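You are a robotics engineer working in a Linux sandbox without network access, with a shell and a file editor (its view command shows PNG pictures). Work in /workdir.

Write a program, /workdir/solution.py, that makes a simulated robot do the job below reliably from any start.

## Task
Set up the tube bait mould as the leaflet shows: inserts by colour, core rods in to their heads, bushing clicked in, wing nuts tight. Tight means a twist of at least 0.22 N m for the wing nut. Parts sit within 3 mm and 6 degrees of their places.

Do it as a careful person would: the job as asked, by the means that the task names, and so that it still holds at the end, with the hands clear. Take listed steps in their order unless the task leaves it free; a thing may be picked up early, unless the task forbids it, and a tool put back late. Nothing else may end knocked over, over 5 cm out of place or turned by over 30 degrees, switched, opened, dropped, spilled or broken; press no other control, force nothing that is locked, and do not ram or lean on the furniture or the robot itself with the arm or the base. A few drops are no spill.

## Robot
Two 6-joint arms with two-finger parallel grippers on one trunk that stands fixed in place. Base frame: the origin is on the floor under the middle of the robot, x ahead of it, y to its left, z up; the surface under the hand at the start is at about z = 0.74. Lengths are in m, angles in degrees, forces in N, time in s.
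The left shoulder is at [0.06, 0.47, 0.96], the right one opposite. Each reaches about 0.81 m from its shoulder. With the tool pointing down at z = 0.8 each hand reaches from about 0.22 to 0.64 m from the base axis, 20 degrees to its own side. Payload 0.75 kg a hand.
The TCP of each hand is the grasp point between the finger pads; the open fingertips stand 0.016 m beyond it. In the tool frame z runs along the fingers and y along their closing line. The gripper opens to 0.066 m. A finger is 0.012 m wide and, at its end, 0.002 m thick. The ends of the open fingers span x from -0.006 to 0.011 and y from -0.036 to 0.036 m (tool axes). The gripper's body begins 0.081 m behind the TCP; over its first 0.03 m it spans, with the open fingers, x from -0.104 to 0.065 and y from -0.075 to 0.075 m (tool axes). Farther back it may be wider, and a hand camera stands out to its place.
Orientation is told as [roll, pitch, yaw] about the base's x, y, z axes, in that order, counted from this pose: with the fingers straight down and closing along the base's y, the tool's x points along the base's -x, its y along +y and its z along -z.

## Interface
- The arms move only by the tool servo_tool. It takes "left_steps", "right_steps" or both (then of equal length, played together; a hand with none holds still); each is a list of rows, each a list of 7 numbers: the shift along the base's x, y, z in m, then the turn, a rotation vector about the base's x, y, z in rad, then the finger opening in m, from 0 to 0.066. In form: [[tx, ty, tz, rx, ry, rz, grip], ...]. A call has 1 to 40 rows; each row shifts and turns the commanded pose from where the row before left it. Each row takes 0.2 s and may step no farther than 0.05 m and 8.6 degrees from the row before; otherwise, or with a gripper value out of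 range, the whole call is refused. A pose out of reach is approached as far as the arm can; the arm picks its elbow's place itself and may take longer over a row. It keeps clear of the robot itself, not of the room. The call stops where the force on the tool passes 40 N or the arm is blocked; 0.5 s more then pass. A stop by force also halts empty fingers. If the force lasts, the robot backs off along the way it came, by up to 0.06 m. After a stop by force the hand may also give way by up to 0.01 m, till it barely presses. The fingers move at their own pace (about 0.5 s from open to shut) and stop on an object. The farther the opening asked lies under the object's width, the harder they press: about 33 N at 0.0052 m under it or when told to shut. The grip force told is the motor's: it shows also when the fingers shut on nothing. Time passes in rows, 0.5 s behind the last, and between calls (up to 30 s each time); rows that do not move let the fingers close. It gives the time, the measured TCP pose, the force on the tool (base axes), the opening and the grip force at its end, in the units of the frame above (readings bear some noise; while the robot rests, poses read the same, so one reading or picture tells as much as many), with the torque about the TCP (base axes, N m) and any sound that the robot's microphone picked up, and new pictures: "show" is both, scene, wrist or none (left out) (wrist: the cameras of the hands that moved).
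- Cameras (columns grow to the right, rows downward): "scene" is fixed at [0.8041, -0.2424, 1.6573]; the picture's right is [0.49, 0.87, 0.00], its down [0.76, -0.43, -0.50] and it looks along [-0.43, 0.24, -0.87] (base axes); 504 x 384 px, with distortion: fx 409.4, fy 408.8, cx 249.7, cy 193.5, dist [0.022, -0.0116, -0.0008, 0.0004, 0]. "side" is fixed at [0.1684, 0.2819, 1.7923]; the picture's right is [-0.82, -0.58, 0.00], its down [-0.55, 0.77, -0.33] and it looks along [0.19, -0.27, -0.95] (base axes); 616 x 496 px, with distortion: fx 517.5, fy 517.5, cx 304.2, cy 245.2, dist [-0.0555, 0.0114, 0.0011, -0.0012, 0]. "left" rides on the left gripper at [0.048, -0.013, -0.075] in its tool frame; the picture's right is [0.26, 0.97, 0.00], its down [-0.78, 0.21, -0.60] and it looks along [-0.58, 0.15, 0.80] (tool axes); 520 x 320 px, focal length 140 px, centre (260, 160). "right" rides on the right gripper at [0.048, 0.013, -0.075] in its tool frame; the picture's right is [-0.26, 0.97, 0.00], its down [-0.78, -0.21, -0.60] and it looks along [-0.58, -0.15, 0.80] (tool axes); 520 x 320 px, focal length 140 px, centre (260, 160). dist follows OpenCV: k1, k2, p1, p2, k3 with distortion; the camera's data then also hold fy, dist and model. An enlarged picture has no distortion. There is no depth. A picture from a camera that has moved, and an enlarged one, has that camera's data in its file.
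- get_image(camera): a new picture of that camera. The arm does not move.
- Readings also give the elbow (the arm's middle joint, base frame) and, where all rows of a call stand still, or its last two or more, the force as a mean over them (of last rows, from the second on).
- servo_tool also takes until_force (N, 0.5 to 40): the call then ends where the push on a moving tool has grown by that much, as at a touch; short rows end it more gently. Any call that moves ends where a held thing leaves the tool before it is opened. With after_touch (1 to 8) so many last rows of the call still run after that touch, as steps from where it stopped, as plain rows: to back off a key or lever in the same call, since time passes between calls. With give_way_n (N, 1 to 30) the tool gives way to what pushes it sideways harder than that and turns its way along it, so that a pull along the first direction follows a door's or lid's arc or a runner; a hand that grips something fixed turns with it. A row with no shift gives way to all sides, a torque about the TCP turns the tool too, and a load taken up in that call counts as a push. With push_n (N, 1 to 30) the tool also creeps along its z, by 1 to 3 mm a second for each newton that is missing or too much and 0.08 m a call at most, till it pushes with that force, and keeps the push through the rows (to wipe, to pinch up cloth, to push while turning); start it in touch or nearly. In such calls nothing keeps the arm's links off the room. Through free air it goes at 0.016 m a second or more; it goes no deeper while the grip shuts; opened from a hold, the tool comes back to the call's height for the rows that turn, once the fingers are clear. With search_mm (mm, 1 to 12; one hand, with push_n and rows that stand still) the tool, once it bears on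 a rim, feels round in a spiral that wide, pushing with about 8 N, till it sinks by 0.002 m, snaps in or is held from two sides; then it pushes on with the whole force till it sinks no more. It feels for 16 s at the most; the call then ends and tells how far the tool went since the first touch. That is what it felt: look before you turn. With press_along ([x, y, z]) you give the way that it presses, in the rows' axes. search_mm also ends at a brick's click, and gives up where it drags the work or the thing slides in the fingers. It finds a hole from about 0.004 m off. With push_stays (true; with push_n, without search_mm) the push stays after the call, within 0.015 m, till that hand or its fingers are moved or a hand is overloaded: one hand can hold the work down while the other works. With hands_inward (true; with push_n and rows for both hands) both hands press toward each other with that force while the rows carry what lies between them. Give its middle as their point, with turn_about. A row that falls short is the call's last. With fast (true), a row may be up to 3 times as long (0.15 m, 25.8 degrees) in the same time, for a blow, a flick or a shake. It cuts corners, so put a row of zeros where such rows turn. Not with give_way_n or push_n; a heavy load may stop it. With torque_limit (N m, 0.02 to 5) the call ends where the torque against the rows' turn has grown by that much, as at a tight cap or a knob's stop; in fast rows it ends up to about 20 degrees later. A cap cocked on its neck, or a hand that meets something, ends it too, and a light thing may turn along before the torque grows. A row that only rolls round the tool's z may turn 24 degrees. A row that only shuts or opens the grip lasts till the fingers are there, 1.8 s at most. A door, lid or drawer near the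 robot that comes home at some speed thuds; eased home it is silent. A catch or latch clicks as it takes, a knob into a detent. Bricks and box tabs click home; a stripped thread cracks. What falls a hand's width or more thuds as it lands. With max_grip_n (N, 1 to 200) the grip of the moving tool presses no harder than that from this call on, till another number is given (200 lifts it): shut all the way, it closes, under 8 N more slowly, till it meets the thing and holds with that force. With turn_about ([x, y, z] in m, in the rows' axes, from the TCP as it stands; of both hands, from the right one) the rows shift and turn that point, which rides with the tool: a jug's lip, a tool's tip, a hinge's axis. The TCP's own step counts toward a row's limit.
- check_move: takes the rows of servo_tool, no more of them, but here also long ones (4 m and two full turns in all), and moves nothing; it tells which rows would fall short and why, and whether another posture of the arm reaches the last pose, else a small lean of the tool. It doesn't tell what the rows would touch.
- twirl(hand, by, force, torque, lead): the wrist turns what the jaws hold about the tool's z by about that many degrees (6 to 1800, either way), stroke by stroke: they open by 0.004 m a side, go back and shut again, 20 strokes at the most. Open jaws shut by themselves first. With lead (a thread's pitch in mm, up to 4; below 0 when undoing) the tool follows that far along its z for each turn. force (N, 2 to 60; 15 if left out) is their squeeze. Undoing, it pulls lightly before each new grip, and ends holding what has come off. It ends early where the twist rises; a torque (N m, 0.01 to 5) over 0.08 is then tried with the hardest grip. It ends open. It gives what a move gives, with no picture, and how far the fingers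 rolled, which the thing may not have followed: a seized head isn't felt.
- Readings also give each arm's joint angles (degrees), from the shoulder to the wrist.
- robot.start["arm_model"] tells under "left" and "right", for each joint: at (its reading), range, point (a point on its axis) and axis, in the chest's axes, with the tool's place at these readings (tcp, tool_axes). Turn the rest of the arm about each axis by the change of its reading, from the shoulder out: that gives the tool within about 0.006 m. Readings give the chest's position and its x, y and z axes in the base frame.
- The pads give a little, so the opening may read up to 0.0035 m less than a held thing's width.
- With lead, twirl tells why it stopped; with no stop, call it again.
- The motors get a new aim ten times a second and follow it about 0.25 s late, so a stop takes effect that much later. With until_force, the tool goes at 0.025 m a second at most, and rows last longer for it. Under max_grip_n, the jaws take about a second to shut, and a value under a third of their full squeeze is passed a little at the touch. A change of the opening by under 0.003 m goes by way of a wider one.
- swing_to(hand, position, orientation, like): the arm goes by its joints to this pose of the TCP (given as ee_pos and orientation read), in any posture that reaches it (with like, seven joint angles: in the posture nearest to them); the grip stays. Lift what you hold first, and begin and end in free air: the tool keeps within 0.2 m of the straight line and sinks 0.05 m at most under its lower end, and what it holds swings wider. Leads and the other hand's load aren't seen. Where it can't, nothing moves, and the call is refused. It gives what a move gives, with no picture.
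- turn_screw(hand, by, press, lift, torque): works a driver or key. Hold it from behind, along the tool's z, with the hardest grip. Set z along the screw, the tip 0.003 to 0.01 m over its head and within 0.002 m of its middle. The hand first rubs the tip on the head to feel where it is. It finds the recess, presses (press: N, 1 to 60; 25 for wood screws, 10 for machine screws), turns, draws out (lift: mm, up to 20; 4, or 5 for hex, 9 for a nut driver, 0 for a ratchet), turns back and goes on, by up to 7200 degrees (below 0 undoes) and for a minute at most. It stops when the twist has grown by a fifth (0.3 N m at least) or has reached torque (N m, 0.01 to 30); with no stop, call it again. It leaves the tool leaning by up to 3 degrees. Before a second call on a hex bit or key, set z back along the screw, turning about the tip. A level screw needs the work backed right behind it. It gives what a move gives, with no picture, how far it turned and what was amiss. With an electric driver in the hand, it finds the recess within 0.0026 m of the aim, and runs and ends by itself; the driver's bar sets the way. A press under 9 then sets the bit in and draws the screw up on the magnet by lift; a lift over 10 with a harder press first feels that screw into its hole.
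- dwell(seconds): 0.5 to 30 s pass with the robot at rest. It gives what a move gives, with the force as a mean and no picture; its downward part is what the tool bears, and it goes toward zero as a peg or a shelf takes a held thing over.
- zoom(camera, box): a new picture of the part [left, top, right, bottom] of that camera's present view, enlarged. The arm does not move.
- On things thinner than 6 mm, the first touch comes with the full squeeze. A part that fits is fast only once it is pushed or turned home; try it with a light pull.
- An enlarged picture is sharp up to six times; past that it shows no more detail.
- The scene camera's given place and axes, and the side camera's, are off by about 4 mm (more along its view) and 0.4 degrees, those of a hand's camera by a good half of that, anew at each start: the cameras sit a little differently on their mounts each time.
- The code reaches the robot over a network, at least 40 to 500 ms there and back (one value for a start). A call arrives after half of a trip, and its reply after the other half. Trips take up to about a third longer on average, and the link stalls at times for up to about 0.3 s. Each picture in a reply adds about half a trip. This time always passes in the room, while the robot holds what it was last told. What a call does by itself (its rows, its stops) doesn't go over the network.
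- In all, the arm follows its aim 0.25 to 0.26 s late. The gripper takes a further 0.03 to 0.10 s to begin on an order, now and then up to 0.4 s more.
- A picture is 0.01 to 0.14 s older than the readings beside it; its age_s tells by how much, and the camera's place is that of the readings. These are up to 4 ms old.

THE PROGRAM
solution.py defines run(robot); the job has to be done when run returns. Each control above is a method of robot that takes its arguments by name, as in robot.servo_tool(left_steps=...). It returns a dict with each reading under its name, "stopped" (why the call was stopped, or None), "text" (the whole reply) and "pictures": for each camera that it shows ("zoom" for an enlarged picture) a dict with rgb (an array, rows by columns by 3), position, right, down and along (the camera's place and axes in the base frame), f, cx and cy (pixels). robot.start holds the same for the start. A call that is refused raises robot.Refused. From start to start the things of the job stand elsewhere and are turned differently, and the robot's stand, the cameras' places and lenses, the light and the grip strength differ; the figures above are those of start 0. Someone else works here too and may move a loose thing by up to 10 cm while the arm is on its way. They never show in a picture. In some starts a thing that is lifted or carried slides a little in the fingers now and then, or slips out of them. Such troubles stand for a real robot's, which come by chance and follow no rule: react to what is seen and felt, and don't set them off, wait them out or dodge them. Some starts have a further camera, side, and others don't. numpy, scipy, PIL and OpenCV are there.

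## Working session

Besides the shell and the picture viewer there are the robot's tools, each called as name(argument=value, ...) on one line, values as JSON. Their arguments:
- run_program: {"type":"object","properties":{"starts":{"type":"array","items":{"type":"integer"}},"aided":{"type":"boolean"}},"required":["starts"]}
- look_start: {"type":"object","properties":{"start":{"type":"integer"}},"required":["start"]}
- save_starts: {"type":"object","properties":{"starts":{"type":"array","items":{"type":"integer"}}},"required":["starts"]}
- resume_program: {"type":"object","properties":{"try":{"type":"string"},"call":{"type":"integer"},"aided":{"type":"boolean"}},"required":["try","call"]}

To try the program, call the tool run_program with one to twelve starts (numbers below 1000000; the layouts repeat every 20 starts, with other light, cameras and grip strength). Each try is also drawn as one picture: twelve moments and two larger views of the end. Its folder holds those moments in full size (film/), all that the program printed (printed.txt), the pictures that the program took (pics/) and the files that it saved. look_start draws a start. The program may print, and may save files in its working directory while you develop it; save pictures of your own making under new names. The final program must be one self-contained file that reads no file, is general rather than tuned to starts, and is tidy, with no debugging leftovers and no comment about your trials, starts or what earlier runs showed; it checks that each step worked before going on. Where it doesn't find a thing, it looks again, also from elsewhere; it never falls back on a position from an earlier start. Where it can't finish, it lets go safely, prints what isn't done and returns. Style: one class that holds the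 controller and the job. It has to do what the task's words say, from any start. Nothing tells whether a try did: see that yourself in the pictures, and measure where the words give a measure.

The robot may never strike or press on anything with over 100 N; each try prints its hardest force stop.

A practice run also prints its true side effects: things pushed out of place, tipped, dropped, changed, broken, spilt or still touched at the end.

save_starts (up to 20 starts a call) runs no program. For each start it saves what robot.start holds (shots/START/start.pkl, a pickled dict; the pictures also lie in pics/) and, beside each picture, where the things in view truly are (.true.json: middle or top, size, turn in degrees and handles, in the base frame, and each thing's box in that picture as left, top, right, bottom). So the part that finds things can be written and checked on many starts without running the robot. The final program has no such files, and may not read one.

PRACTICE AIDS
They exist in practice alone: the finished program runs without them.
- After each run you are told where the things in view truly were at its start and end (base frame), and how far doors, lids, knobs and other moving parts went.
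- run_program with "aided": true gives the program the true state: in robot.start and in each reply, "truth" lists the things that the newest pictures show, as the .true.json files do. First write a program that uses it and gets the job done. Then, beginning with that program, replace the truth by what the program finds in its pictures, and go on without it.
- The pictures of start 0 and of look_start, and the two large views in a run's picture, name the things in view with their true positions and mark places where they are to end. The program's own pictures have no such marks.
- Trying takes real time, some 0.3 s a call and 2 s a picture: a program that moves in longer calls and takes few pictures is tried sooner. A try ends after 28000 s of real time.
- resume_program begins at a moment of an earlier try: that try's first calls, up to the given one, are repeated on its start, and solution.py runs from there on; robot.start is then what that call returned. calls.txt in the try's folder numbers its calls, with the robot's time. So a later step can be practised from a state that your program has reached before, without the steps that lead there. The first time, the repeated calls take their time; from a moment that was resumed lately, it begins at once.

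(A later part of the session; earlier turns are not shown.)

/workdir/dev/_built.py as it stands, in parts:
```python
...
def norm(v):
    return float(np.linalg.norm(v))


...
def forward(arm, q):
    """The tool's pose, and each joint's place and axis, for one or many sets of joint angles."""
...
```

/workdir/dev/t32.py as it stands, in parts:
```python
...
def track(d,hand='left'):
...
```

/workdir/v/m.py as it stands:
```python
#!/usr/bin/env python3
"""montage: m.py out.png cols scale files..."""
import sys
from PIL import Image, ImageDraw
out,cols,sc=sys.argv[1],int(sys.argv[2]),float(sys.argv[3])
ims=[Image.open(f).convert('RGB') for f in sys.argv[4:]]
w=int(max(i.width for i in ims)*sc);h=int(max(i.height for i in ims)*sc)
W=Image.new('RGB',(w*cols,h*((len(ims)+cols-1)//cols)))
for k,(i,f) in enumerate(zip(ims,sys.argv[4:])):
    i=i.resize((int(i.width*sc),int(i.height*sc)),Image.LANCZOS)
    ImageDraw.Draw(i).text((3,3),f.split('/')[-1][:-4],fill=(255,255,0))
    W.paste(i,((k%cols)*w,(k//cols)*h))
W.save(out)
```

```bash
cd /workdir; grep -v "stopped: None | stops so far" runs/033_start123/log.txt | sed -n '/DONE 11 rod/,$p' | cut -c1-330 | head -70; grep -n "does not go in" -B12 runs/033_start123/log.txt | grep -v "stopped: None | stops so far" | head -30 | cut -c1-400
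```

```text
[841] DONE 11 rod
[841] CHECKPOINT 1463.2 cpu 208 04:01:09
[856] REVIEW [1, 1, 1, 1, 1, 1, 1, 1, 1, 1, 1, 1] [0.69, 0.74, 0.7, 0.69, 0.62, 0.5, 0.53, 0.68, 0.66, 0.62, 0.62, 0.6] [0.2, 0.5, 0.3, 0.2, 0.4, 0.7, 0.2, 0.3, 0.5, 0.3, 0.7, 0.3]
[856]    misfit [ 49.7 288.9 -13.5]mm [-0.08 -0.06  0.18]deg
[856] PICK lid left [535.  391.6 784.3] cam 5 yaw -15 tilt -0
[859]    match 0.82 [-0.3  0.6  0.1]mm [-0.03 -0.05 -0.03]deg
[866]    load [0.82, 0.82, 0.82, 0.82] [-0.3 -0.1  0.1]mm [ 0.35 -0.42  0.02]deg w 27.5
[866] SEAT left cam 5 yaw -15 tilt 0
[869]    load [0.82, 0.82, 0.82, 0.82] [ 1.7 -0.   2.4]mm [0.12 3.05 2.66]deg w 27.4
[873]    settle left [-2.   2.1  6.4] calls 4
[875]    load [0.82, 0.82, 0.82, 0.82] [ 0. -0. -0.]mm [-0.03  0.07 -0.01]deg w 27.4
[879]    settle left [-2.9  2.8  2.3] calls 4
[885]    sink [2.9, -2.8, 25.7] (3, 2.9, -2.7, 25.7) (25, 4.7, -3.7, 25.5) (25, 8.1, -5.1, 25.2) (25, 10.5, -6.8, 24.6) (25, 14.3, -10.1, 24.2) (25, 18.2, -13.0, 23.3)
[885] PRINT Trying again: the lid does not go in.
[885] RECOVER
[889]    load [0.8, 0.72, 0.8, 0.8] [ 4.5 -0.3 -1.4]mm [0.89 7.63 1.14]deg w 27.4
[889] SEAT left cam 15 yaw -11 tilt 1
[891]    mould left None 0.74 39 [485.7 102.6 777. ] 0.09
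[891] PRINT Trying again: the mould is not seen where it was.
[891] RECOVER
[891] SEAT left cam 15 yaw -11 tilt 1
[893]    mould left None 0.56 30 [485.7 102.6 777. ] 0.09
[893] PRINT Trying again: the mould is not seen where it was.
[893] RECOVER
[893] SEAT left cam 15 yaw -11 tilt 1
[895]    mould left None 0.57 30 [485.7 102.6 777. ] 0.09
[895] PRINT Trying again: the mould is not seen where it was.
[895] RECOVER
[895] SEAT left cam 15 yaw -11 tilt 1
[900]    load [0.76, 0.76, 0.76, 0.76] [0.1 0.  0.1]mm [-0.02  0.22  0.02]deg w 27.4
[904]    settle left [-55.7  53.6   2.7] calls 4
[905]    load [0.75, 0.75, 0.75, 0.75] [ 0.3  0.  -0. ]mm [ 0.01  0.56 -0.1 ]deg w 27.4
[909]    settle left [-65.   63.6   8.5] calls 4
[911]    sink [65.0, -63.6, 19.5] (3, 64.2, -63.1, 2.4) (3, 68.2, -62.8, -5.1)
[918]    mould left 1.4 0.57 140 [485.8 102.6 777. ] 0.09
[919] examine lid False 0.82>0.00>0.43 n13 [485.7 102.6 797.8] moved [0. 0. 0.] z [0. 0. 1.] tint [-0.01 -0.01]
[920] overlook left 3 of 14 cpu 223
[924] overlook left 2 of 11 cpu 225
[927] overlook left 3 of 9 cpu 226
[931] overlook left 1 of 6 cpu 228
[934] overlook left 2 of 5 cpu 228
[936] overlook left 1 of 3 cpu 229
[938] overlook left 1 of 2 cpu 229
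[941] overlook left 1 of 1 cpu 230
[948] examine lid True 0.65>0.67>0.81 n4 [554.5  38.7 789.5] moved [0.7 0.2 0.6] z [ 0.24 -0.06  0.97] tint [-0.01 -0.01]
[948]    misfit [ 63.5 -62.7  -7.7]mm [ 3.57 13.82  0.03]deg
[948] PICK lid left [554.5  38.7 789.5] cam 24 yaw -54 tilt -10
[951]    match 0.83 [ 0.1 -0.2  0.1]mm [ 0.04  0.19 -0.06]deg
[956]    load [0.78, 0.78, 0.78, 0.41] [-0.1 -0.1 -0.6]mm [ 0.09 -0.76 -0.01]deg w 27.5
[956] SEAT left cam 34 yaw -60 tilt 0
[958]    mould left None 0.38 21 [485.9 102.6 777. ] 0.09
[958] PRINT Trying again: the mould is not seen where it was.
[958] RECOVER
[961]    load [0.79, 0.79, 0.79, 0.42] [ 0.  -0.1  0.2]mm [-0.12  0.25 -0.1 ]deg w 27.5
[961] SEAT left cam 34 yaw -60 tilt 0
[963]    mould left None 0.00 0 [485.9 102.6 777. ] 0.09
[963] PRINT Trying again: the mould is not seen where it was.
[963] RECOVER
[966]    load [0.78, 0.78, 0.78, 0.78] [-0.   0.   0.1]mm [-0.03  0.04 -0.03]deg w 27.5
[966] SEAT left cam 35 yaw -60 tilt 0
[968]    mould left None 0.32 18 [485.9 102.6 777. ] 0.09
[968] PRINT Trying again: the mould is not seen where it was.
[968] RECOVER
[971]    load [0.78, 0.78, 0.78, 0.41] [-0.  0. -0.]mm [ 0.03 -0.07  0.05]deg w 27.5
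[971] SEAT left cam 34 yaw -60 tilt 0
[976]    load [0.79, 0.79, 0.79, 0.45] [ 0.1 -0.  -0.1]mm [ 0.1  -0.04  0.08]deg w 27.5
[980]    settle left [-119.5   85.3   32.1] calls 4
[981]    load [0.76, 0.76, 0.76, 0.45] [ 0.  -0.  -0.1]mm [ 0.12 -0.1   0.13]deg w 27.5
[983]     servo_tool stopped: stopped in row 15 (left hand): the force on the tool passed its limit at 40 N (the readings are from after the stop); the commanded pose is now the measured one | stops so far: 1, the hardest at 40 N / stopped in row 15 (left hand): the force on the tool passed its limit at 40 N (the readings are fr
[983] PRINT Trying again: the left arm stopped: stopped in row 15 (left hand): the force on the tool passed its limit at 40 N (the readings are from after the stop); the commanded pose is now the measured one.
55-[290] examine pin True 0.71>0.71>0.71 n3 [450.8  18.1 777.6] moved [ 0.3  0.1 -0.1] z [-0.01 -0.02  1.  ] tint [-0.01 -0.01]
56-[290]    misfit [ 0.4  0.2 -0.4]mm [ 1.08 -0.42  0.  ]deg
57-[290] DONE 0 pin
58-[290] CHECKPOINT 480.3 cpu 87 03:37:56
59-[290]    misfit [-150.2  337.5  -23.1]mm [0.03 0.58 0.  ]deg
60-[290] PICK pin left [367.9 525.  754.9] cam -15 yaw -90 tilt -1
61-[294]    match 0.76 [-1.1 -0.3  0.7]mm [ 0.29 -0.3  -0.03]deg
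62-[300]    load [0.77, 0.64, 0.77, 0.59] [-0.5 -0.2  0.1]mm [ 0.16 -0.3   0.04]deg w 10.7
63-[300] SEAT left cam -15 yaw 60 tilt 0
64-[303]    load [0.66, 0.77, 0.72, 0.47] [-3.3  0.7 -1.3]mm [ -2.28 -14.24  -1.02]deg w 10.7
65-[306]    load [0.75, 0.61, 0.67, 0.68] [-0.1  0.2 -0. ]mm [-0.61  0.13 -0.35]deg w 10.7
66-[315]    sink [0.3, 0.2, 10.5] (3, -0.3, -0.1, 7.5) (3, 1.1, -0.1, 7.4) (25, 2.0, 1.6, 7.0) (25, 0.9, 1.7, 7.3) (25, 1.6, -0.0, 7.2) (25, -0.0, -0.6, 7.6) (25, 0.1, -0.1, 7.5)
67:[315] PRINT Trying again: the guide pin does not go in.
--
266-[841] CHECKPOINT 1463.2 cpu 208 04:01:09
267-[856] REVIEW [1, 1, 1, 1, 1, 1, 1, 1, 1, 1, 1, 1] [0.69, 0.74, 0.7, 0.69, 0.62, 0.5, 0.53, 0.68, 0.66, 0.62, 0.62, 0.6] [0.2, 0.5, 0.3, 0.2, 0.4, 0.7, 0.2, 0.3, 0.5, 0.3, 0.7, 0.3]
268-[856]    misfit [ 49.7 288.9 -13.5]mm [-0.08 -0.06  0.18]deg
269-[856] PICK lid left [535.  391.6 784.3] cam 5 yaw -15 tilt -0
270-[859]    match 0.82 [-0.3  0.6  0.1]mm [-0.03 -0.05 -0.03]deg
271-[866]    load [0.82, 0.82, 0.82, 0.82] [-0.3 -0.1  0.1]mm [ 0.35 -0.42  0.02]deg w 27.5
272-[866] SEAT left cam 5 yaw -15 tilt 0
273-[869]    load [0.82, 0.82, 0.82, 0.82] [ 1.7 -0.   2.4]mm [0.12 3.05 2.66]deg w 27.4
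274-[873]    settle left [-2.   2.1  6.4] calls 4
275-[875]    load [0.82, 0.82, 0.82, 0.82] [ 0. -0. -0.]mm [-0.03  0.07 -0.01]deg w 27.4
276-[879]    settle left [-2.9  2.8  2.3] calls 4
277-[885]    sink [2.9, -2.8, 25.7] (3, 2.9, -2.7, 25.7) (25, 4.7, -3.7, 25.5) (25, 8.1, -5.1, 25.2) (25, 10.5, -6.8, 24.6) (25, 14.3, -10.1, 24.2) (25, 18.2, -13.0, 23.3)
278:[885] PRINT Trying again: the lid does not go in.
```

View /workdir/runs/033_start123/film.png

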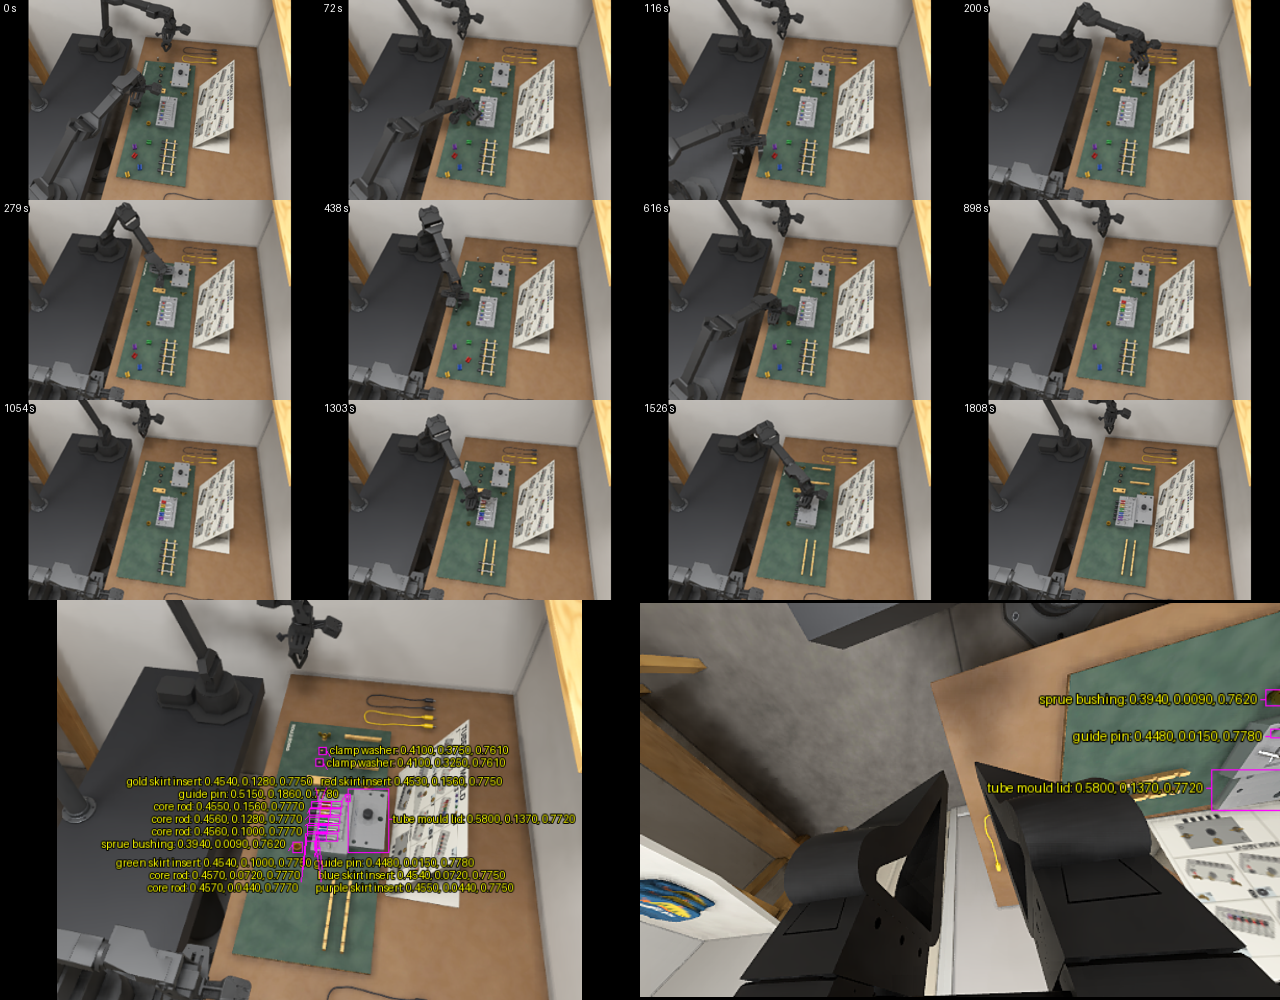

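```bash
cd /workdir; for s in 124 121 126 136 129 131 135; do echo == $s; grep -v "stopped: None | stops so far" runs/033_start$s/log.txt | sed -n '/PICK lid/,/DONE 12/p' | grep -v "load \[0.*\] \[ *-\?0\.[0-9]* *-\?0\.[0-9]* *-\?0\.[0-9]* *\]mm" | cut -c1-260 | head -24; done
```

```text
== 124
[887] PICK lid left [539.3 346.  782.7] cam 10 yaw -45 tilt -0
[891]    match 0.80 [-0.3 -0.  -0. ]mm [-0.17  0.15  0.06]deg
[896] SEAT left cam 10 yaw -45 tilt 0
[898]    mould left None 0.71 37 [490.5  56.6 776.7] -0.09
[898] PRINT Trying again: the mould is not seen where it was.
[898] RECOVER
[898] SEAT left cam 10 yaw -45 tilt 0
[900]    mould left None 0.00 0 [490.5  56.6 776.7] -0.09
[900] PRINT Trying again: the mould is not seen where it was.
[900] RECOVER
[900] SEAT left cam 10 yaw -45 tilt 0
[909]    settle left [-1.4  0.9  7.5] calls 4
[910]    mould left None 0.50 26 [490.6  56.7 776.7] -0.1
[915]    settle left [-2.3  2.3  5. ] calls 4
[922]    sink [2.3, -2.3, 23.0] (3, 2.1, -1.6, 15.4) (3, 0.6, -0.4, 8.7) (3, 0.5, -0.6, 7.3) (3, 0.5, -0.6, 5.9) (3, 1.0, -0.8, 4.7) (3, 0.8, -0.9, 2.2) (3, 0.8, -0.7, 0.3)
[930] examine lid True 0.82>0.83>0.83 n1 [490.5  56.7 797.5] moved [-0.1  0.1 -0.1] z [0.01 0.   1.  ] tint [-0.01 -0.02]
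[930]    misfit [-0.7 -0.1 -0.1]mm [-0.06  0.32  0.02]deg
[930] DONE 12 lid
== 121
[623] PICK lid left [489.4 292.6 783.2] cam 15 yaw -60 tilt -0
[627]    match 0.82 [ 0.2 -1.4  0.6]mm [0.05 0.04 0.15]deg
[632] SEAT left cam 15 yaw -60 tilt 0
[643]    settle left [ 0.6 -0.2  2.2] calls 4
[649]    sink [-0.6, 0.2, 25.8] (3, -0.2, -0.3, 22.2) (3, 0.1, 0.2, 18.2) (3, -0.1, -0.0, 13.0) (3, -0.1, -0.0, 8.8) (3, 0.1, -0.5, 4.6) (3, -0.1, -0.3, 0.5)
[657] examine lid True 0.83>0.84>0.84 n1 [439.6   1.6 797.9] moved [-0.5  0.4 -0.3] z [0. 0. 1.] tint [-0.02 -0.02]
[657]    misfit [-0.6  0.4 -0.4]mm [-0.11  0.08  0.  ]deg
[657] DONE 12 lid
== 126
[769] PICK lid left [583.6 285.2 786.6] cam 30 yaw -60 tilt 0
[773]    match 0.84 [ 2.1 -0.7 -0.3]mm [0.08 0.08 0.04]deg
[780]    load [0.79, 0.79, 0.77, 0.79] [1.  0.7 0. ]mm [0.07 0.28 0.11]deg w 27.2
[780] SEAT left cam 30 yaw -60 tilt 0
[782]    mould left None 0.75 39 [528.2  -8.3 776.8] 0.09
[782] PRINT Trying again: the mould is not seen where it was.
[782] RECOVER
[782] SEAT left cam 30 yaw -60 tilt 0
[793]    settle left [ 1. -0.  4.] calls 4
[799]    sink [-1.0, 0.0, 24.0] (3, 0.6, 0.8, 19.5) (3, 0.3, -0.4, 15.3) (3, 1.0, -0.2, 14.2) (3, 1.1, -0.2, 14.0) (25, 0.5, -0.4, 4.9) (25, 2.1, -0.9, -0.4)
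[807] examine lid True 0.84>0.84>0.84 n1 [528.1  -9.  797.7] moved [ 0.1 -0.8  0.1] z [-0. -0.  1.] tint [-0.01 -0.01]
[807]    misfit [ 0.2 -0.5 -0.2]mm [ 0.04 -0.17  0.03]deg
[807] DONE 12 lid
== 136
[609] PICK lid left [486.  287.1 784.5] cam 15 yaw -60 tilt 0
[613]    match 0.82 [ 0.7 -0.   0.1]mm [ 0.08 -0.   -0.15]deg
[618] SEAT left cam 15 yaw -60 tilt 0
[629]    settle left [0.1 1.3 2.3] calls 4
[633]    sink [-0.1, -1.3, 25.7] (3, 0.1, -1.3, 25.7) (25, -0.2, -1.4, 15.2) (25, 0.6, -2.2, 5.6) (25, 1.1, -2.7, 0.4)
[641] examine lid True 0.84>0.83>0.83 n1 [436.5  -3.4 798.4] moved [ 0.6 -0.8  0.4] z [ 0. -0.  1.] tint [-0.01 -0.01]
[641]    misfit [ 0.5 -0.5  0.3]mm [ 0.15  0.11 -0.07]deg
[641] DONE 12 lid
== 129
[796] PICK lid left [587.3 339.2 783.7] cam 20 yaw -45 tilt 0
[800]    match 0.83 [ 1.  -0.4  0.7]mm [-0.1   0.25 -0.1 ]deg
[805] SEAT left cam 20 yaw -45 tilt 0
[807]    mould left None 0.62 32 [537.8  49.6 777.4] -0.14
[807] PRINT Trying again: the mould is not seen where it was.
[807] RECOVER
[807] SEAT left cam 20 yaw -45 tilt 0
[809]    mould left None 0.62 32 [537.8  49.6 777.4] -0.14
[809] PRINT Trying again: the mould is not seen where it was.
[809] RECOVER
[809] SEAT left cam 20 yaw -45 tilt 0
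[811]    mould left None 0.63 33 [537.8  49.6 777.4] -0.14
[811] PRINT Trying again: the mould is not seen where it was.
[811] RECOVER
[811] SEAT left cam 20 yaw -45 tilt 0
[818]    mould left None 0.50 26 [537.8  49.5 777.4] -0.14
[828]    sink [-0.1, -0.4, 28.4] (3, -0.3, 0.1, 23.5) (3, -0.4, -0.5, 19.7) (3, 0.5, 0.7, 15.5) (3, 0.5, -0.2, 10.7) (3, 0.5, -0.2, 6.2) (3, 0.1, 0.2, 1.9) (3, 0.9, -0.3, 0.0)
[835]    mould left None 0.65 39 [537.8  49.6 777.4] -0.15
[836] examine lid True 0.84>0.85>0.85 n1 [538.8  48.7 798.3] moved [ 1.  -0.8  0.1] z [-0.  0.  1.] tint [-0.01 -0.02]
[836]    misfit [ 1.  -0.9  0.1]mm [-0.05 -0.04  0.08]deg
[836] DONE 12 lid
== 131
[702] PICK lid left [582.1 288.7 784.8] cam 30 yaw -60 tilt 0
[706]    match 0.84 [ 0.4 -0.1 -0.3]mm [-0.01  0.23  0.  ]deg
[711] SEAT left cam 30 yaw -60 tilt 0
[713]    mould left None 0.56 29 [531.   -1.3 777.4] -0.12
[713] PRINT Trying again: the mould is not seen where it was.
[713] RECOVER
[713] SEAT left cam 30 yaw -60 tilt 0
[715]    mould left None 0.54 28 [531.   -1.3 777.4] -0.12
[715] PRINT Trying again: the mould is not seen where it was.
[715] RECOVER
[715] SEAT left cam 30 yaw -60 tilt 0
[722]    mould left None 0.00 0 [530.9  -1.3 777.4] -0.11
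[727]    settle left [0.2 0.3 7.4] calls 4
[733]    sink [-0.2, -0.3, 20.6] (3, 0.5, -0.6, 17.8) (3, 0.1, -0.3, 14.9) (3, 0.1, -0.1, 11.4) (3, -0.1, 0.3, 6.1) (3, -0.4, 1.0, 2.8) (3, 0.7, -0.3, 0.3)
[741] examine lid True 0.83>0.83>0.83 n1 [531.5  -1.9 798.2] moved [ 0.5 -0.6 -0. ] z [-0. -0.  1.] tint [-0.01 -0.01]
[741]    misfit [ 0.6 -0.5 -0. ]mm [ 0.18 -0.09 -0.07]deg
[741] DONE 12 lid
== 135
[642] PICK lid left [487.  287.  784.3] cam 15 yaw -61 tilt 0
[646]    match 0.81 [0.6 0.2 0.2]mm [0.01 0.04 0.06]deg
[651] SEAT left cam 15 yaw -61 tilt 0
[656]    load [0.8, 0.8, 0.8, 0.49] [ 1.8 -0.1  3.1]mm [1.09 1.89 3.4 ]deg w 27.1
[662]    settle left [0.6 0.1 3.8] calls 4
[668]    sink [-0.6, -0.1, 24.2] (3, 0.6, 0.9, 18.5) (3, 0.6, 0.2, 14.0) (3, 1.1, 0.1, 9.2) (3, 0.3, 0.6, 4.8) (3, 0.5, -0.5, 1.4) (3, 0.7, -0.7, 0.1)
[672]    mould left 0.5 0.59 110 [435.2  -2.5 777.3] -0.56
[676] examine lid True 0.83>0.84>0.84 n1 [435.3  -2.6 798. ] moved [ 0.1 -0.1  0. ] z [-0.  0.  1.] tint [-0.02 -0.01]
[676]    misfit [ 0.1 -0.1 -0. ]mm [-0.08 -0.07 -0.29]deg
[676] DONE 12 lid
```

```bash
cd /workdir; cat dev/t32.py; grep -h "PRINT" runs/033_*/log.txt | wc -l; for s in 124 121 126 136 129 131 135; do echo == $s; grep  "PRINT\|mould left None\|mould right None" runs/033_start$s/log.txt | cut -c1-200; done
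```

```text
from harness import *
import sys
def track(d,hand='left'):
    L=load_calls('/workdir/runs/'+d); arm=make_arm(L[0][2],hand); cmd=None; out={}; prev=None
    for n,c in enumerate(L):
        r=c[2]
        if c[0]=='zoom': continue
        if c[0]=='swing_to' and c[1]['hand']==hand:
            cmd=frame(c[1]['position'],Rotation.from_euler('xyz',c[1]['orientation'],degrees=True).as_matrix()@TOOL_DOWN)
        rows=c[1].get(hand+'_steps'); A=[]
        if rows and cmd is not None:
            for row in rows: cmd=twisted(cmd,np.array(row[:6])); A.append(solve(arm,cmd))
        q=solve(arm,read_tool(r,hand))
        if A: out[n]=Record(q0=prev,q=q,aims=np.array(A),r=r,T=read_tool(r,hand),arm=arm,stopped=r['stopped'])
        if r.get('stopped') and rows: cmd=read_tool(r,hand)
        prev=q
    return out
if __name__=='__main__':
    o=track('031_start116')
    for n in (856,): print((o[n].q0/DEG).round(1)); print((o[n].aims[:7]/DEG).round(1)); print((o[n].q/DEG).round(1))
    # all shoulder lifts: lag against wrist radius, loaded (width 27) or not
    import glob
    rows=[]
    for d in sorted(glob.glob('/workdir/runs/031*'))+sorted(glob.glob('/workdir/runs/030*')):
        for hand in HANDS:
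            for n,m in track(os.path.basename(d),hand).items():
                if m.stopped or len(m.aims)<2: continue
                w=m.r[hand+'_width']; lid=hand=='left' and abs(w-.0273)<.0006 and m.r['left_grasp_force']>10
                if m.aims[-1,1]<m.aims[-2,1] and m.aims[-1,1]-m.q[1]<-1.2*DEG:
                    P=forward(m.arm,m.q)[1]; rows.append((lid,norm(P[5,:2]-P[0,:2]),norm(m.T[:2,3]-P[0,:2]),(m.aims[-1,1]-m.q[1])/DEG,(m.q[1]-m.q0[1])/DEG))
    R=np.array(rows); U=R[(R[:,0]==0)&(R[:,4]<-.3)]
    for a in np.arange(.2,.6,.04):
        k=(U[:,1]>=a)&(U[:,1]<a+.04)
        if k.any(): print('free rw %.2f n %d lag %.2f min %.2f'%(a,k.sum(),np.median(U[k,3]),U[k,3].min()))
    print(R[(R[:,0]==1)&(R[:,4]<-.1)][:,1:].round(2))
39
== 124
[898]    mould left None 0.71 37 [490.5  56.6 776.7] -0.09
[898] PRINT Trying again: the mould is not seen where it was.
[900]    mould left None 0.00 0 [490.5  56.6 776.7] -0.09
[900] PRINT Trying again: the mould is not seen where it was.
[910]    mould left None 0.50 26 [490.6  56.7 776.7] -0.1
[1145] PRINT Trying again: the fingers do not get round the wing nut.
[1303] PRINT Trying again: the fingers do not get round the wing nut.
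[1335] PRINT The mould is set up.
== 121
[1035] PRINT The mould is set up.
== 126
[676]    mould right None 0.52 28 [528.2  -8.2 776.8] 0.11
[676] PRINT Trying again: the mould is not seen where it was.
[782]    mould left None 0.75 39 [528.2  -8.3 776.8] 0.09
[782] PRINT Trying again: the mould is not seen where it was.
[1262] PRINT The mould is set up.
== 136
[1023] PRINT The mould is set up.
== 129
[807]    mould left None 0.62 32 [537.8  49.6 777.4] -0.14
[807] PRINT Trying again: the mould is not seen where it was.
[809]    mould left None 0.62 32 [537.8  49.6 777.4] -0.14
[809] PRINT Trying again: the mould is not seen where it was.
[811]    mould left None 0.63 33 [537.8  49.6 777.4] -0.14
[811] PRINT Trying again: the mould is not seen where it was.
[818]    mould left None 0.50 26 [537.8  49.5 777.4] -0.14
[835]    mould left None 0.65 39 [537.8  49.6 777.4] -0.15
[1202] PRINT Trying again: the wing nut does not come tight.
[1357] PRINT The mould is set up.
== 131
[713]    mould left None 0.56 29 [531.   -1.3 777.4] -0.12
[713] PRINT Trying again: the mould is not seen where it was.
[715]    mould left None 0.54 28 [531.   -1.3 777.4] -0.12
[715] PRINT Trying again: the mould is not seen where it was.
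[722]    mould left None 0.00 0 [530.9  -1.3 777.4] -0.11
[1038] PRINT Trying again: the fingers do not get round the wing nut.
[1203] PRINT The mould is set up.
== 135
[685] PRINT Trying again: the bushing left the fingers.
[868] PRINT Trying again: the fingers do not get round the wing nut.
[1090] PRINT The mould is set up.
```

```bash
cd /workdir; python v/m.py v/a.png 3 0.8 runs/033_start124/o/0898_mould.jpg runs/033_start124/o/0900_mould.jpg runs/033_start126/o/0782_mould.jpg runs/033_start129/o/0807_mould.jpg runs/033_start131/o/0713_mould.jpg runs/033_start123/o/0891_mould.jpg; python -c "
from PIL import Image; print(Image.open('/workdir/v/a.png').size)"
```

```text
(1248, 512)
```

View /workdir/v/a.png

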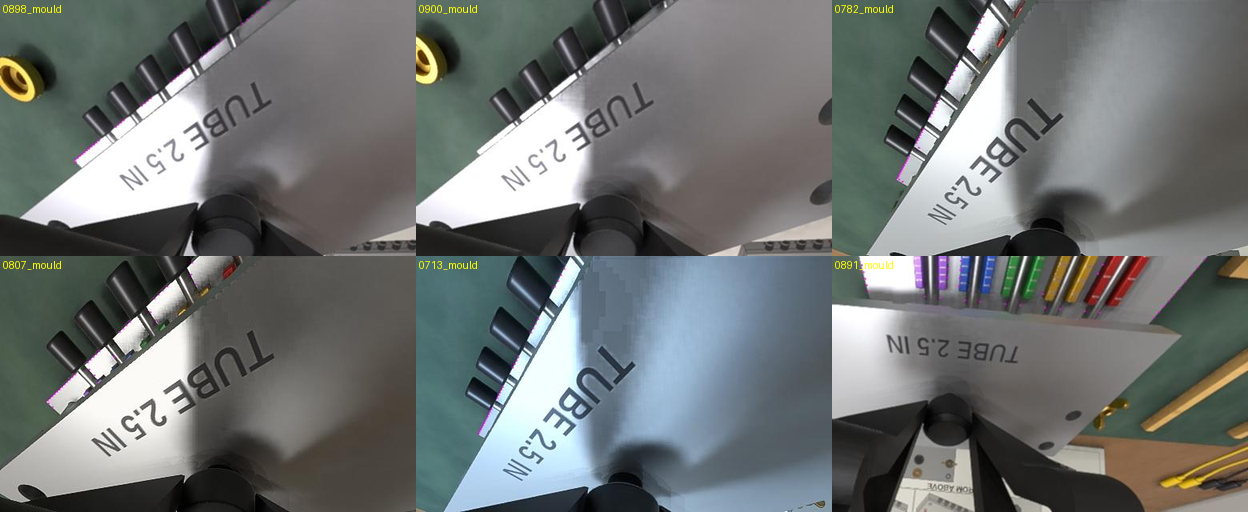

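```bash
cd /workdir/dev; cat > t41.py <<'E'
from t32 import *
for d,a,b in (('033_start123',866,886),('033_start124',900,923),('033_start131',715,734)):
    o=track(d); print(d)
    for n in range(a,b):
        if n in o:
            m=o[n]; arm=m.arm; arm.weight=6.5
            tool,P,_=forward(arm,m.q); pts=np.array([P[2],P[5],tool[:3,3]]); mom=np.linalg.norm((pts-arm.shoulder)[:,:2],axis=1)@(10.8,11.6,11.2)
            print(n,len(m.aims),'aim',(m.aims[-1,1:3]/DEG).round(2),'q',(m.q[1:3]/DEG).round(2),'lag',((m.aims[-1,1:3]-m.q[1:3])/DEG).round(2),'moved',((m.q-m.q0)[1:3]/DEG).round(2),'r,z',mm([norm((m.T[:3,3]-arm.shoulder)[:2]),m.T[2,3]]),'M %.1f'%mom)
E
python t41.py
```

```text
033_start123
867 14 aim [42.77 56.8 ] q [44.58 56.51] lag [-1.81  0.29] moved [ 14.86 -33.37] r,z [565.5 875.1] M 15.4
870 5 aim [43.09 62.49] q [44.62 61.93] lag [-1.53  0.55] moved [0.04 5.42] r,z [564.5 848. ] M 15.3
871 2 aim [43.11 61.99] q [44.67 62.34] lag [-1.56 -0.35] moved [0.05 0.41] r,z [563.4 845.4] M 15.3
872 2 aim [43.14 61.83] q [44.68 62.13] lag [-1.54 -0.3 ] moved [ 0.01 -0.21] r,z [563.4 846.3] M 15.3
873 2 aim [43.16 61.76] q [44.68 62.32] lag [-1.51 -0.56] moved [-0.01  0.19] r,z [563.  845.4] M 15.3
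876 1 aim [43.29 63.08] q [44.59 62.74] lag [-1.31  0.34] moved [-0.08  0.41] r,z [564.5 844.4] M 15.3
877 1 aim [43.13 63.51] q [44.48 62.97] lag [-1.35  0.54] moved [-0.11  0.23] r,z [564.6 844.4] M 15.3
878 1 aim [43.06 63.77] q [44.39 63.14] lag [-1.33  0.63] moved [-0.09  0.17] r,z [564.5 844.4] M 15.3
879 1 aim [42.99 64.04] q [44.28 63.37] lag [-1.29  0.67] moved [-0.11  0.22] r,z [564.3 844.4] M 15.3
880 3 aim [42.9  64.89] q [44.2  63.53] lag [-1.3   1.37] moved [-0.08  0.16] r,z [564.2 844.4] M 15.3
881 25 aim [44.09 62.55] q [44.86 62.28] lag [-0.77  0.26] moved [ 0.67 -1.25] r,z [566.3 844.2] M 15.4
882 25 aim [44.81 61.26] q [45.49 61.19] lag [-0.68  0.08] moved [ 0.63 -1.1 ] r,z [569.7 843.9] M 15.4
883 25 aim [45.38 60.28] q [46.27 59.82] lag [-0.89  0.46] moved [ 0.78 -1.36] r,z [572.7 843.3] M 15.5
884 25 aim [46.47 58.35] q [47.49 57.59] lag [-1.02  0.76] moved [ 1.22 -2.23] r,z [577.7 842.9] M 15.7
885 25 aim [47.7  56.09] q [48.87 55.13] lag [-1.17  0.95] moved [ 1.38 -2.46] r,z [582.5 842. ] M 15.8
033_start124
901 4 aim [46.15 47.15] q [47.44 48.13] lag [-1.29 -0.98] moved [ 0.7  -0.17] r,z [592.1 893.6] M 15.9
903 4 aim [46.84 45.71] q [48.05 46.74] lag [-1.21 -1.03] moved [ 0.61 -1.38] r,z [593.7 894.6] M 16.0
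904 4 aim [47.05 50.85] q [48.59 50.33] lag [-1.54  0.51] moved [0.54 3.59] r,z [592.9 870.7] M 16.0
906 4 aim [47.6  53.06] q [49.09 52.53] lag [-1.48  0.53] moved [0.5 2.2] r,z [592.5 854.7] M 16.0
907 1 aim [47.96 53.44] q [49.35 53.06] lag [-1.39  0.38] moved [0.26 0.53] r,z [592.  849.4] M 16.0
908 1 aim [48.2  52.83] q [49.67 53.26] lag [-1.47 -0.43] moved [0.32 0.2 ] r,z [590.9 845. ] M 16.0
909 2 aim [48.42 51.85] q [49.77 52.97] lag [-1.34 -1.12] moved [ 0.1  -0.29] r,z [592.  845.7] M 16.0
912 1 aim [48.5  53.24] q [49.87 53.36] lag [-1.37 -0.12] moved [0.11 0.39] r,z [591.7 842.5] M 16.0
913 2 aim [48.77 52.04] q [50.43 52.15] lag [-1.66 -0.11] moved [ 0.56 -1.21] r,z [592.5 843.1] M 16.1
914 1 aim [49.08 51.41] q [50.53 51.96] lag [-1.44 -0.55] moved [ 0.09 -0.2 ] r,z [593.6 843.2] M 16.1
915 2 aim [49.22 51.16] q [50.72 51.63] lag [-1.5  -0.47] moved [ 0.19 -0.33] r,z [593.9 843. ] M 16.1
916 3 aim [49.29 53.56] q [50.77 53.06] lag [-1.47  0.5 ] moved [0.04 1.44] r,z [593.2 835.4] M 16.1
917 3 aim [49.34 54.69] q [50.75 54.42] lag [-1.41  0.27] moved [-0.02  1.36] r,z [591.5 828.7] M 16.0
918 3 aim [49.58 54.86] q [50.76 54.68] lag [-1.18  0.17] moved [0.01 0.26] r,z [591.5 827.3] M 16.0
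919 3 aim [49.68 54.93] q [50.77 54.96] lag [-1.09 -0.03] moved [0.02 0.28] r,z [591.5 825.8] M 16.0
920 3 aim [49.8  54.55] q [50.93 54.91] lag [-1.13 -0.36] moved [ 0.15 -0.05] r,z [592.  824.6] M 16.0
921 3 aim [49.89 55.04] q [51.   55.28] lag [-1.11 -0.23] moved [0.07 0.36] r,z [592.  822.1] M 16.0
922 3 aim [50.06 54.51] q [51.44 54.74] lag [-1.39 -0.22] moved [ 0.44 -0.54] r,z [591.8 820.3] M 16.1
033_start131
716 4 aim [41.   61.23] q [41.75 63.06] lag [-0.75 -1.83] moved [ 1.79 -3.  ] r,z [627.6 896.9] M 15.9
718 13 aim [49.22 45.45] q [49.67 47.75] lag [-0.45 -2.3 ] moved [  7.92 -15.3 ] r,z [663.5 899. ] M 16.9
719 4 aim [50.9  48.77] q [51.24 50.45] lag [-0.35 -1.68] moved [1.57 2.7 ] r,z [665.1 870.7] M 16.9
721 4 aim [51.98 50.18] q [52.52 51.61] lag [-0.54 -1.43] moved [1.28 1.17] r,z [664.4 851.4] M 17.0
724 2 aim [52.32 50.59] q [52.93 51.74] lag [-0.61 -1.15] moved [0.41 0.13] r,z [664.7 846.7] M 17.0
725 1 aim [52.38 50.73] q [53.22 51.94] lag [-0.83 -1.21] moved [0.28 0.2 ] r,z [664.1 842.7] M 17.0
726 1 aim [52.59 50.96] q [53.28 52.1 ] lag [-0.7  -1.15] moved [0.07 0.16] r,z [664.3 841.2] M 17.0
727 1 aim [52.76 50.49] q [53.61 52.07] lag [-0.85 -1.58] moved [ 0.33 -0.04] r,z [663.9 837.8] M 17.0
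728 3 aim [53.11 51.34] q [53.74 52.51] lag [-0.63 -1.17] moved [0.13 0.44] r,z [664.5 835. ] M 17.0
729 3 aim [53.34 51.46] q [53.86 52.86] lag [-0.52 -1.4 ] moved [0.12 0.35] r,z [664.1 832.1] M 17.0
730 3 aim [53.58 51.57] q [54.17 52.91] lag [-0.59 -1.34] moved [0.31 0.05] r,z [664.  828.6] M 17.0
731 3 aim [53.87 51.69] q [54.55 53.18] lag [-0.68 -1.5 ] moved [0.38 0.28] r,z [663.6 823.3] M 17.0
732 3 aim [54.33 51.54] q [54.78 53.31] lag [-0.45 -1.77] moved [0.23 0.13] r,z [662.9 820. ] M 17.0
733 3 aim [54.62 51.36] q [55.14 53.33] lag [-0.52 -1.97] moved [0.36 0.01] r,z [664.6 817.5] M 17.0
```

```bash
cd /workdir; f(){ grep -v "stopped: None | stops so far" runs/033_start$1/log.txt | sed -n '/DONE 15/,$p' | cut -c1-200; }; f 129 | head -120
```

```text
[943] DONE 15 washer
[943] CHECKPOINT 1507.8 cpu 198 04:02:18
[951] REVIEW [1, 1, 1, 1, 1] [0.8, 0.82, 0.83, 0.78, 0.82] [0.4, 0.7, 0.5, 0.6, 0.7]
[951]    misfit [ 77.9 230.8 -42.9]mm [-0.79  0.26  0.  ]deg
[951] PICK nut left [617.1 194.3 770.1] cam 40 yaw 1 tilt -1
[955]    match 0.73 [ 1.6 -0.2 -0.4]mm [ 0.34 -0.26 -0.62]deg
[960]    load [0.67, 0.63, 0.72, 0.7] [-1.1 -0.3  0.1]mm [0.25 0.46 0.44]deg w 15.7
[960] SEAT left cam 40 yaw -30 tilt -0
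[963]    load [0.73, 0.78, 0.73, 0.72] [-0.1 -0.   0.2]mm [ 0.02 -0.19  0.02]deg w 15.7
[967]    load [0.73, 0.76, 0.63, 0.6] [-0.1  0.   0.1]mm [ 0.02 -0.06 -0.09]deg w 15.7
[971]    settle left [ 0.4 -0.2  1.6] calls 4
[972]    sink [-0.4, 0.2, 1.4] (3, 0.2, 0.0, -0.9)
[982] examine nut True 0.76>0.42>0.76 n3 [537.9 -35.9 812.5] moved [-0.8  0.4 -0.5] z [-0.  0.  1.] tint [0.43 0.47]
[982]    misfit [-0.7  0.5 -0.4]mm [-0.13 -0.12  0.  ]deg
[986]    wings 125 [ -0.8 -84.4  24.4] 0.7
[988]    match 0.78 [ 0.1 -0.2 -0.3]mm [0.01 0.02 0.01]deg
[989]    roll 241 240 q6 159 tq 0.12 
[993]    wings 112 [ -0.8 -84.6  23.8] 0.75
[995]    match 0.83 [ 0.3 -0.2  0.2]mm [-0.07  0.06 -0.04]deg
[996]    roll 229 228 q6 159 tq 0.07 
[1000]    wings 105 [ -0.7 -84.4  23.2] 0.75
[1004]    match 0.84 [-0.1 -0.4 -0.1]mm [-0.1   0.08 -0.04]deg
[1004]    settle left [0.3 0.4 1.8] calls 3
[1005]    roll 222 220 q6 158 tq 0.29 
[1006]     servo_tool stopped: stopped in row 5 (right hand): the held thing left the tool; the commanded pose is now the measured one | stopped in row 5 (right hand): the held thing left the tool; th
[1010]    wings 150 [ -1.  -84.7  22.8] 0.77
[1014]    match 0.81 [-1.7 -1.1  0. ]mm [-0.06  0.2  -0.33]deg
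[1014]    settle left [0.4 0.7 1.3] calls 3
[1015]    roll 265 265 q6 160 tq 0.04 
[1019]    wings 122 [ -1.  -84.6  22.3] 0.75
[1021]    match 0.83 [-1.  -1.1  0. ]mm [-0.1   0.16 -0.3 ]deg
[1022]    roll 238 237 q6 159 tq 0.13 
[1026]    wings 112 [ -0.9 -84.6  21.6] 0.75
[1030]    match 0.83 [-0.6 -0.6  0. ]mm [-0.06  0.08 -0.26]deg
[1030]    settle left [-1.2 -0.1 -1.6] calls 3
[1031]    roll 228 228 q6 159 tq 0.05 
[1035]    wings 112 [ -0.9 -84.6  21. ] 0.74
[1037]    match 0.83 [-0.6 -0.5  0.1]mm [-0.05  0.09 -0.21]deg
[1038]    roll 228 228 q6 160 tq 0.03 
[1042]    wings 112 [ -0.8 -84.4  20.4] 0.73
[1044]    match 0.83 [-0.5 -0.6  0.2]mm [-0.04  0.06 -0.12]deg
[1045]    roll 228 228 q6 160 tq 0.13 
[1049]    wings 111 [ -0.8 -84.5  19.8] 0.72
[1052]    match 0.83 [-0.1 -0.5 -0. ]mm [-0.06  0.04 -0.12]deg
[1053]    roll 228 228 q6 160 tq 0.16 
[1054]     servo_tool stopped: stopped in row 3 (right hand): the held thing left the tool; the commanded pose is now the measured one | stopped in row 3 (right hand): the held thing left the tool; th
[1058]    wings 111 [ -0.8 -84.5  19.8] 0.72
[1060]    match 0.83 [-0.1 -0.4 -0. ]mm [-0.08  0.01 -0.01]deg
[1060]    settle left [ 0.3 -0.7 -1.2] calls 1
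[1062]     servo_tool stopped: stopped in row 6 (right hand): the held thing left the tool; the commanded pose is now the measured one | stopped in row 6 (right hand): the held thing left the tool; th
[1062]    roll 228 227 q6 159 tq -0.02 stopped in row 6 (right hand): the held 
[1063]    roll 228 228 q6 161 tq 0.0 
[1064]    roll 230 229 q6 162 tq 0.12 
[1065]    roll 231 230 q6 163 tq 0.1 
[1066]    roll 233 232 q6 165 tq -0.0 
[1067]    roll 234 234 q6 166 tq 0.04 
[1072]    wings 101 [ -0.8 -84.5  19.1] 0.75
[1075]    match 0.83 [-0.4 -0.2  0.2]mm [-0.05  0.06 -0.08]deg
[1077]    roll 218 217 q6 159 tq 0.07 
[1081]    wings 114 [ -0.8 -84.5  18.3] 0.74
[1083]    match 0.83 [-0.4 -0.1  0.3]mm [-0.03  0.06 -0.08]deg
[1085]    roll 231 230 q6 160 tq 0.07 
[1088]    mould right 3.0 0.80 160 [538.4  47.2 777.3] -0.49
[1089]    wings 37 [ -0.3 -84.5  17.1] 0.78
[1091]    match 0.80 [ 2.5 -0.3  0.4]mm [-0.02 -0.1   0.5 ]deg
[1092]    roll 153 152 q6 159 tq 0.05 
[1096]    wings 37 [ -0.3 -84.5  17. ] 0.78
[1100]    match 0.82 [ 1.6 -0.1 -0. ]mm [-0.04 -0.07  0.36]deg
[1100]    settle left [-0.2  0.7 -1.1] calls 3
[1101]    roll 153 152 q6 159 tq 0.07 
[1105]    wings 37 [ -0.4 -84.6  17. ] 0.78
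[1109]    match 0.83 [ 1.5 -0.4  0.1]mm [-0.03 -0.05  0.25]deg
[1109]    settle left [1.2 0.6 1.3] calls 3
[1110]     servo_tool stopped: stopped in row 14 (right hand): the torque grew by the amount asked; the commanded pose is now the measured one | stopped in row 14 (right hand): the torque grew by the 
[1110]    roll 153 53 q6 60 tq -0.03 stopped in row 14 (right hand): the torq
[1111]    roll 55 54 q6 61 tq 0.06 
[1112]    roll 56 55 q6 62 tq 0.06 
[1113]    roll 58 57 q6 64 tq 0.07 
[1114]    roll 59 58 q6 65 tq 0.03 
[1115]    roll 61 60 q6 67 tq 0.06 
[1116]    roll 62 61 q6 68 tq 0.06 
[1117]    roll 64 63 q6 70 tq 0.13 
[1118]    roll 65 64 q6 71 tq 0.1 
[1119]    roll 67 66 q6 73 tq 0.12 
[1120]    roll 68 67 q6 74 tq 0.15 
[1121]    roll 70 68 q6 75 tq 0.13 
[1122]    roll 71 70 q6 77 tq 0.15 
[1123]     servo_tool stopped: stopped in row 4 (right hand): the held thing left the tool; the commanded pose is now the measured one | stopped in row 4 (right hand): the held thing left the tool; th
[1127]    wings 36 [ -0.3 -84.6  16.9] 0.71
[1129]    match 0.78 [1.  0.2 0. ]mm [0.1  0.06 0.39]deg
[1130]    roll 151 151 q6 160 tq -0.03 
[1134]    wings 35 [ -0.6 -84.5  17.1] 0.78
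[1138]    match 0.83 [ 0.7 -0.2  0.1]mm [-0.04 -0.01  0.12]deg
[1139]    roll 150 151 q6 160 tq 0.01 
[1143]    wings 35 [ -0.6 -84.5  16.9] 0.78
[1147]    match 0.83 [ 0.4 -0.2  0.1]mm [-0.04  0.01  0.09]deg
[1148]    roll 150 150 q6 160 tq -0.03 
[1152]    wings 35 [ -0.6 -84.6  17. ] 0.77
[1156]    match 0.83 [0.6 0.  0. ]mm [-0.04  0.01  0.08]deg
[1156]    settle left [0.9 0.4 2.4] calls 3
[1157]    roll 151 150 q6 160 tq -0.02 
[1161]    wings 35 [ -0.6 -84.6  17. ] 0.78
[1164]    match 0.83 [ 0.4 -0.   0.1]mm [-0.04  0.01  0.06]deg
[1165]    roll 150 150 q6 160 tq -0.04 
[1169]    wings 35 [ -0.7 -84.6  17. ] 0.79
[1173]    match 0.83 [ 0.2  0.  -0. ]mm [-0.05  0.04  0.02]deg
[1174]    roll 150 150 q6 160 tq 0.05 
[1178]    wings 35 [ -0.7 -84.5  17.1] 0.79
[1182]    match 0.83 [ 0.2 -0.2  0.2]mm [-0.03  0.03  0.03]deg
[1183]    roll 150 150 q6 160 tq 0.09 
[1187]    wings 35 [ -0.5 -84.5  17. ] 0.8
[1191]    match 0.83 [-0.1 -0.3 -0.1]mm [-0.06  0.03  0.05]deg
[1192]    roll 150 150 q6 160 tq -0.01 
[1196]    wings 35 [ -0.7 -84.6  17.1] 0.79
[1199]    match 0.83 [ 0.1 -0.1 -0. ]mm [-0.05  0.01  0.05]deg
[1200]    roll 150 150 q6 160 tq 0.01 
[1202] PRINT Trying again: the wing nut does not come tight.
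[1202] RECOVER
[1202]    misfit [-0.7  0.4 -7.9]mm [-0.21 -0.17  0.  ]deg
[1205]    wings 36 [ -0.7 -84.5  17.6] 0.77
```

```bash
cd /workdir; f(){ grep -v "stopped: None | stops so far" runs/033_start$1/log.txt | sed -n '/DONE 15/,$p' | cut -c1-200; }; for s in 124 131 135; do echo == $s; f $s | grep -B5 -A7 "do not get round"; done
```

```text
== 124
[1136]    match 0.81 [-0.  -0.1  0. ]mm [-0.04 -0.01 -0.03]deg
[1137]    roll 224 224 q6 160 tq 0.02 
[1141]    wings 113 [ -0.4 -84.8  19.7] 0.73
[1145]    match 0.82 [ 0.2 -0.1 -0.1]mm [ 0.02 -0.07 -0.01]deg
[1145]    settle left [0.5 1.6 3.2] calls 3
[1145] PRINT Trying again: the fingers do not get round the wing nut.
[1145] RECOVER
[1146]    misfit [-0.4  0.2 -5.3]mm [-0.03  0.03  0.  ]deg
[1149]    wings 113 [ -0.4 -85.3  19.2] 0.72
[1152]    match 0.81 [0.3 0.1 0.2]mm [ 0.03 -0.09 -0.  ]deg
[1154]    roll 224 224 q6 160 tq 0.05 
[1158]    wings 112 [ -0.3 -84.9  19. ] 0.76
[1161]    match 0.84 [-0.3 -0.1 -0.1]mm [ 0.04 -0.04 -0.04]deg
--
[1294]    match 0.84 [ 0.   0.2 -0. ]mm [0.01 0.04 0.03]deg
[1295]    roll 228 227 q6 159 tq 0.07 
[1299]    wings 29 [-0.  84.6 19.4] 0.73
[1303]    match 0.83 [ 0.1 -0.1  0. ]mm [0.02 0.04 0.02]deg
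[1303]    settle left [ 1.6 -1.4  2.5] calls 3
[1303] PRINT Trying again: the fingers do not get round the wing nut.
[1303] RECOVER
[1304]    misfit [-0.  -0.4 -5.6]mm [-0.07 -0.05  0.  ]deg
[1307]    wings 29 [-0.  84.7 19.6] 0.71
[1309]    match 0.83 [ 0.1 -0.2 -0.2]mm [-0.02 -0.01  0.12]deg
[1311]    roll 226 225 q6 159 tq 0.07 
[1315]    wings 31 [ 0.  84.8 18.8] 0.73
[1317]    match 0.84 [0.1 0.  0. ]mm [-0.    0.03  0.02]deg
== 131
[1028]    match 0.83 [-0.3 -0.2  0.2]mm [ 0.02 -0.04  0.01]deg
[1030]    roll 224 223 q6 159 tq 0.11 
[1034]    wings 104 [  0.6 -84.   19. ] 0.78
[1038]    match 0.85 [-0.1 -0.1  0.1]mm [ 0.02 -0.07  0.01]deg
[1038]    settle left [0.5 1.  3.1] calls 3
[1038] PRINT Trying again: the fingers do not get round the wing nut.
[1038] RECOVER
[1039]    misfit [ 0.6  1.  -6. ]mm [-0.08  0.16  0.  ]deg
[1042]    wings 104 [  0.6 -84.5  18.8] 0.68
[1044]    match 0.75 [ 0.3  0.2 -0.2]mm [ 0.01 -0.06 -0.  ]deg
[1046]    roll 227 226 q6 159 tq 0.07 
[1050]    wings 102 [  0.6 -84.   18.2] 0.76
[1052]    match 0.84 [-0.1 -0.2  0.2]mm [ 0.03 -0.06 -0.02]deg
== 135
[859]    match 0.85 [ 0.1 -0.3  0.2]mm [ 0.05  0.05 -0.04]deg
[860]    roll 227 227 q6 160 tq 0.05 
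[864]    wings 110 [  0.5 -84.5  22.8] 0.72
[868]    match 0.86 [-0.1  0.   0.1]mm [ 0.05  0.06 -0.03]deg
[868]    settle left [-1.2 -1.2 -2.9] calls 3
[868] PRINT Trying again: the fingers do not get round the wing nut.
[868] RECOVER
[869]    misfit [ 0.5  0.5 -2.2]mm [-0.13  0.14  0.  ]deg
[872]    wings 110 [  0.4 -85.1  23.2] 0.74
[874]    match 0.74 [-0.1  0.7  0.2]mm [ 0.04  0.01 -0.  ]deg
[875]    roll 226 226 q6 159 tq 0.03 
[879]    wings 111 [  0.5 -84.5  22.3] 0.72
[883]    match 0.86 [ 0.1 -0.1  0.1]mm [ 0.05  0.06 -0.05]deg
```

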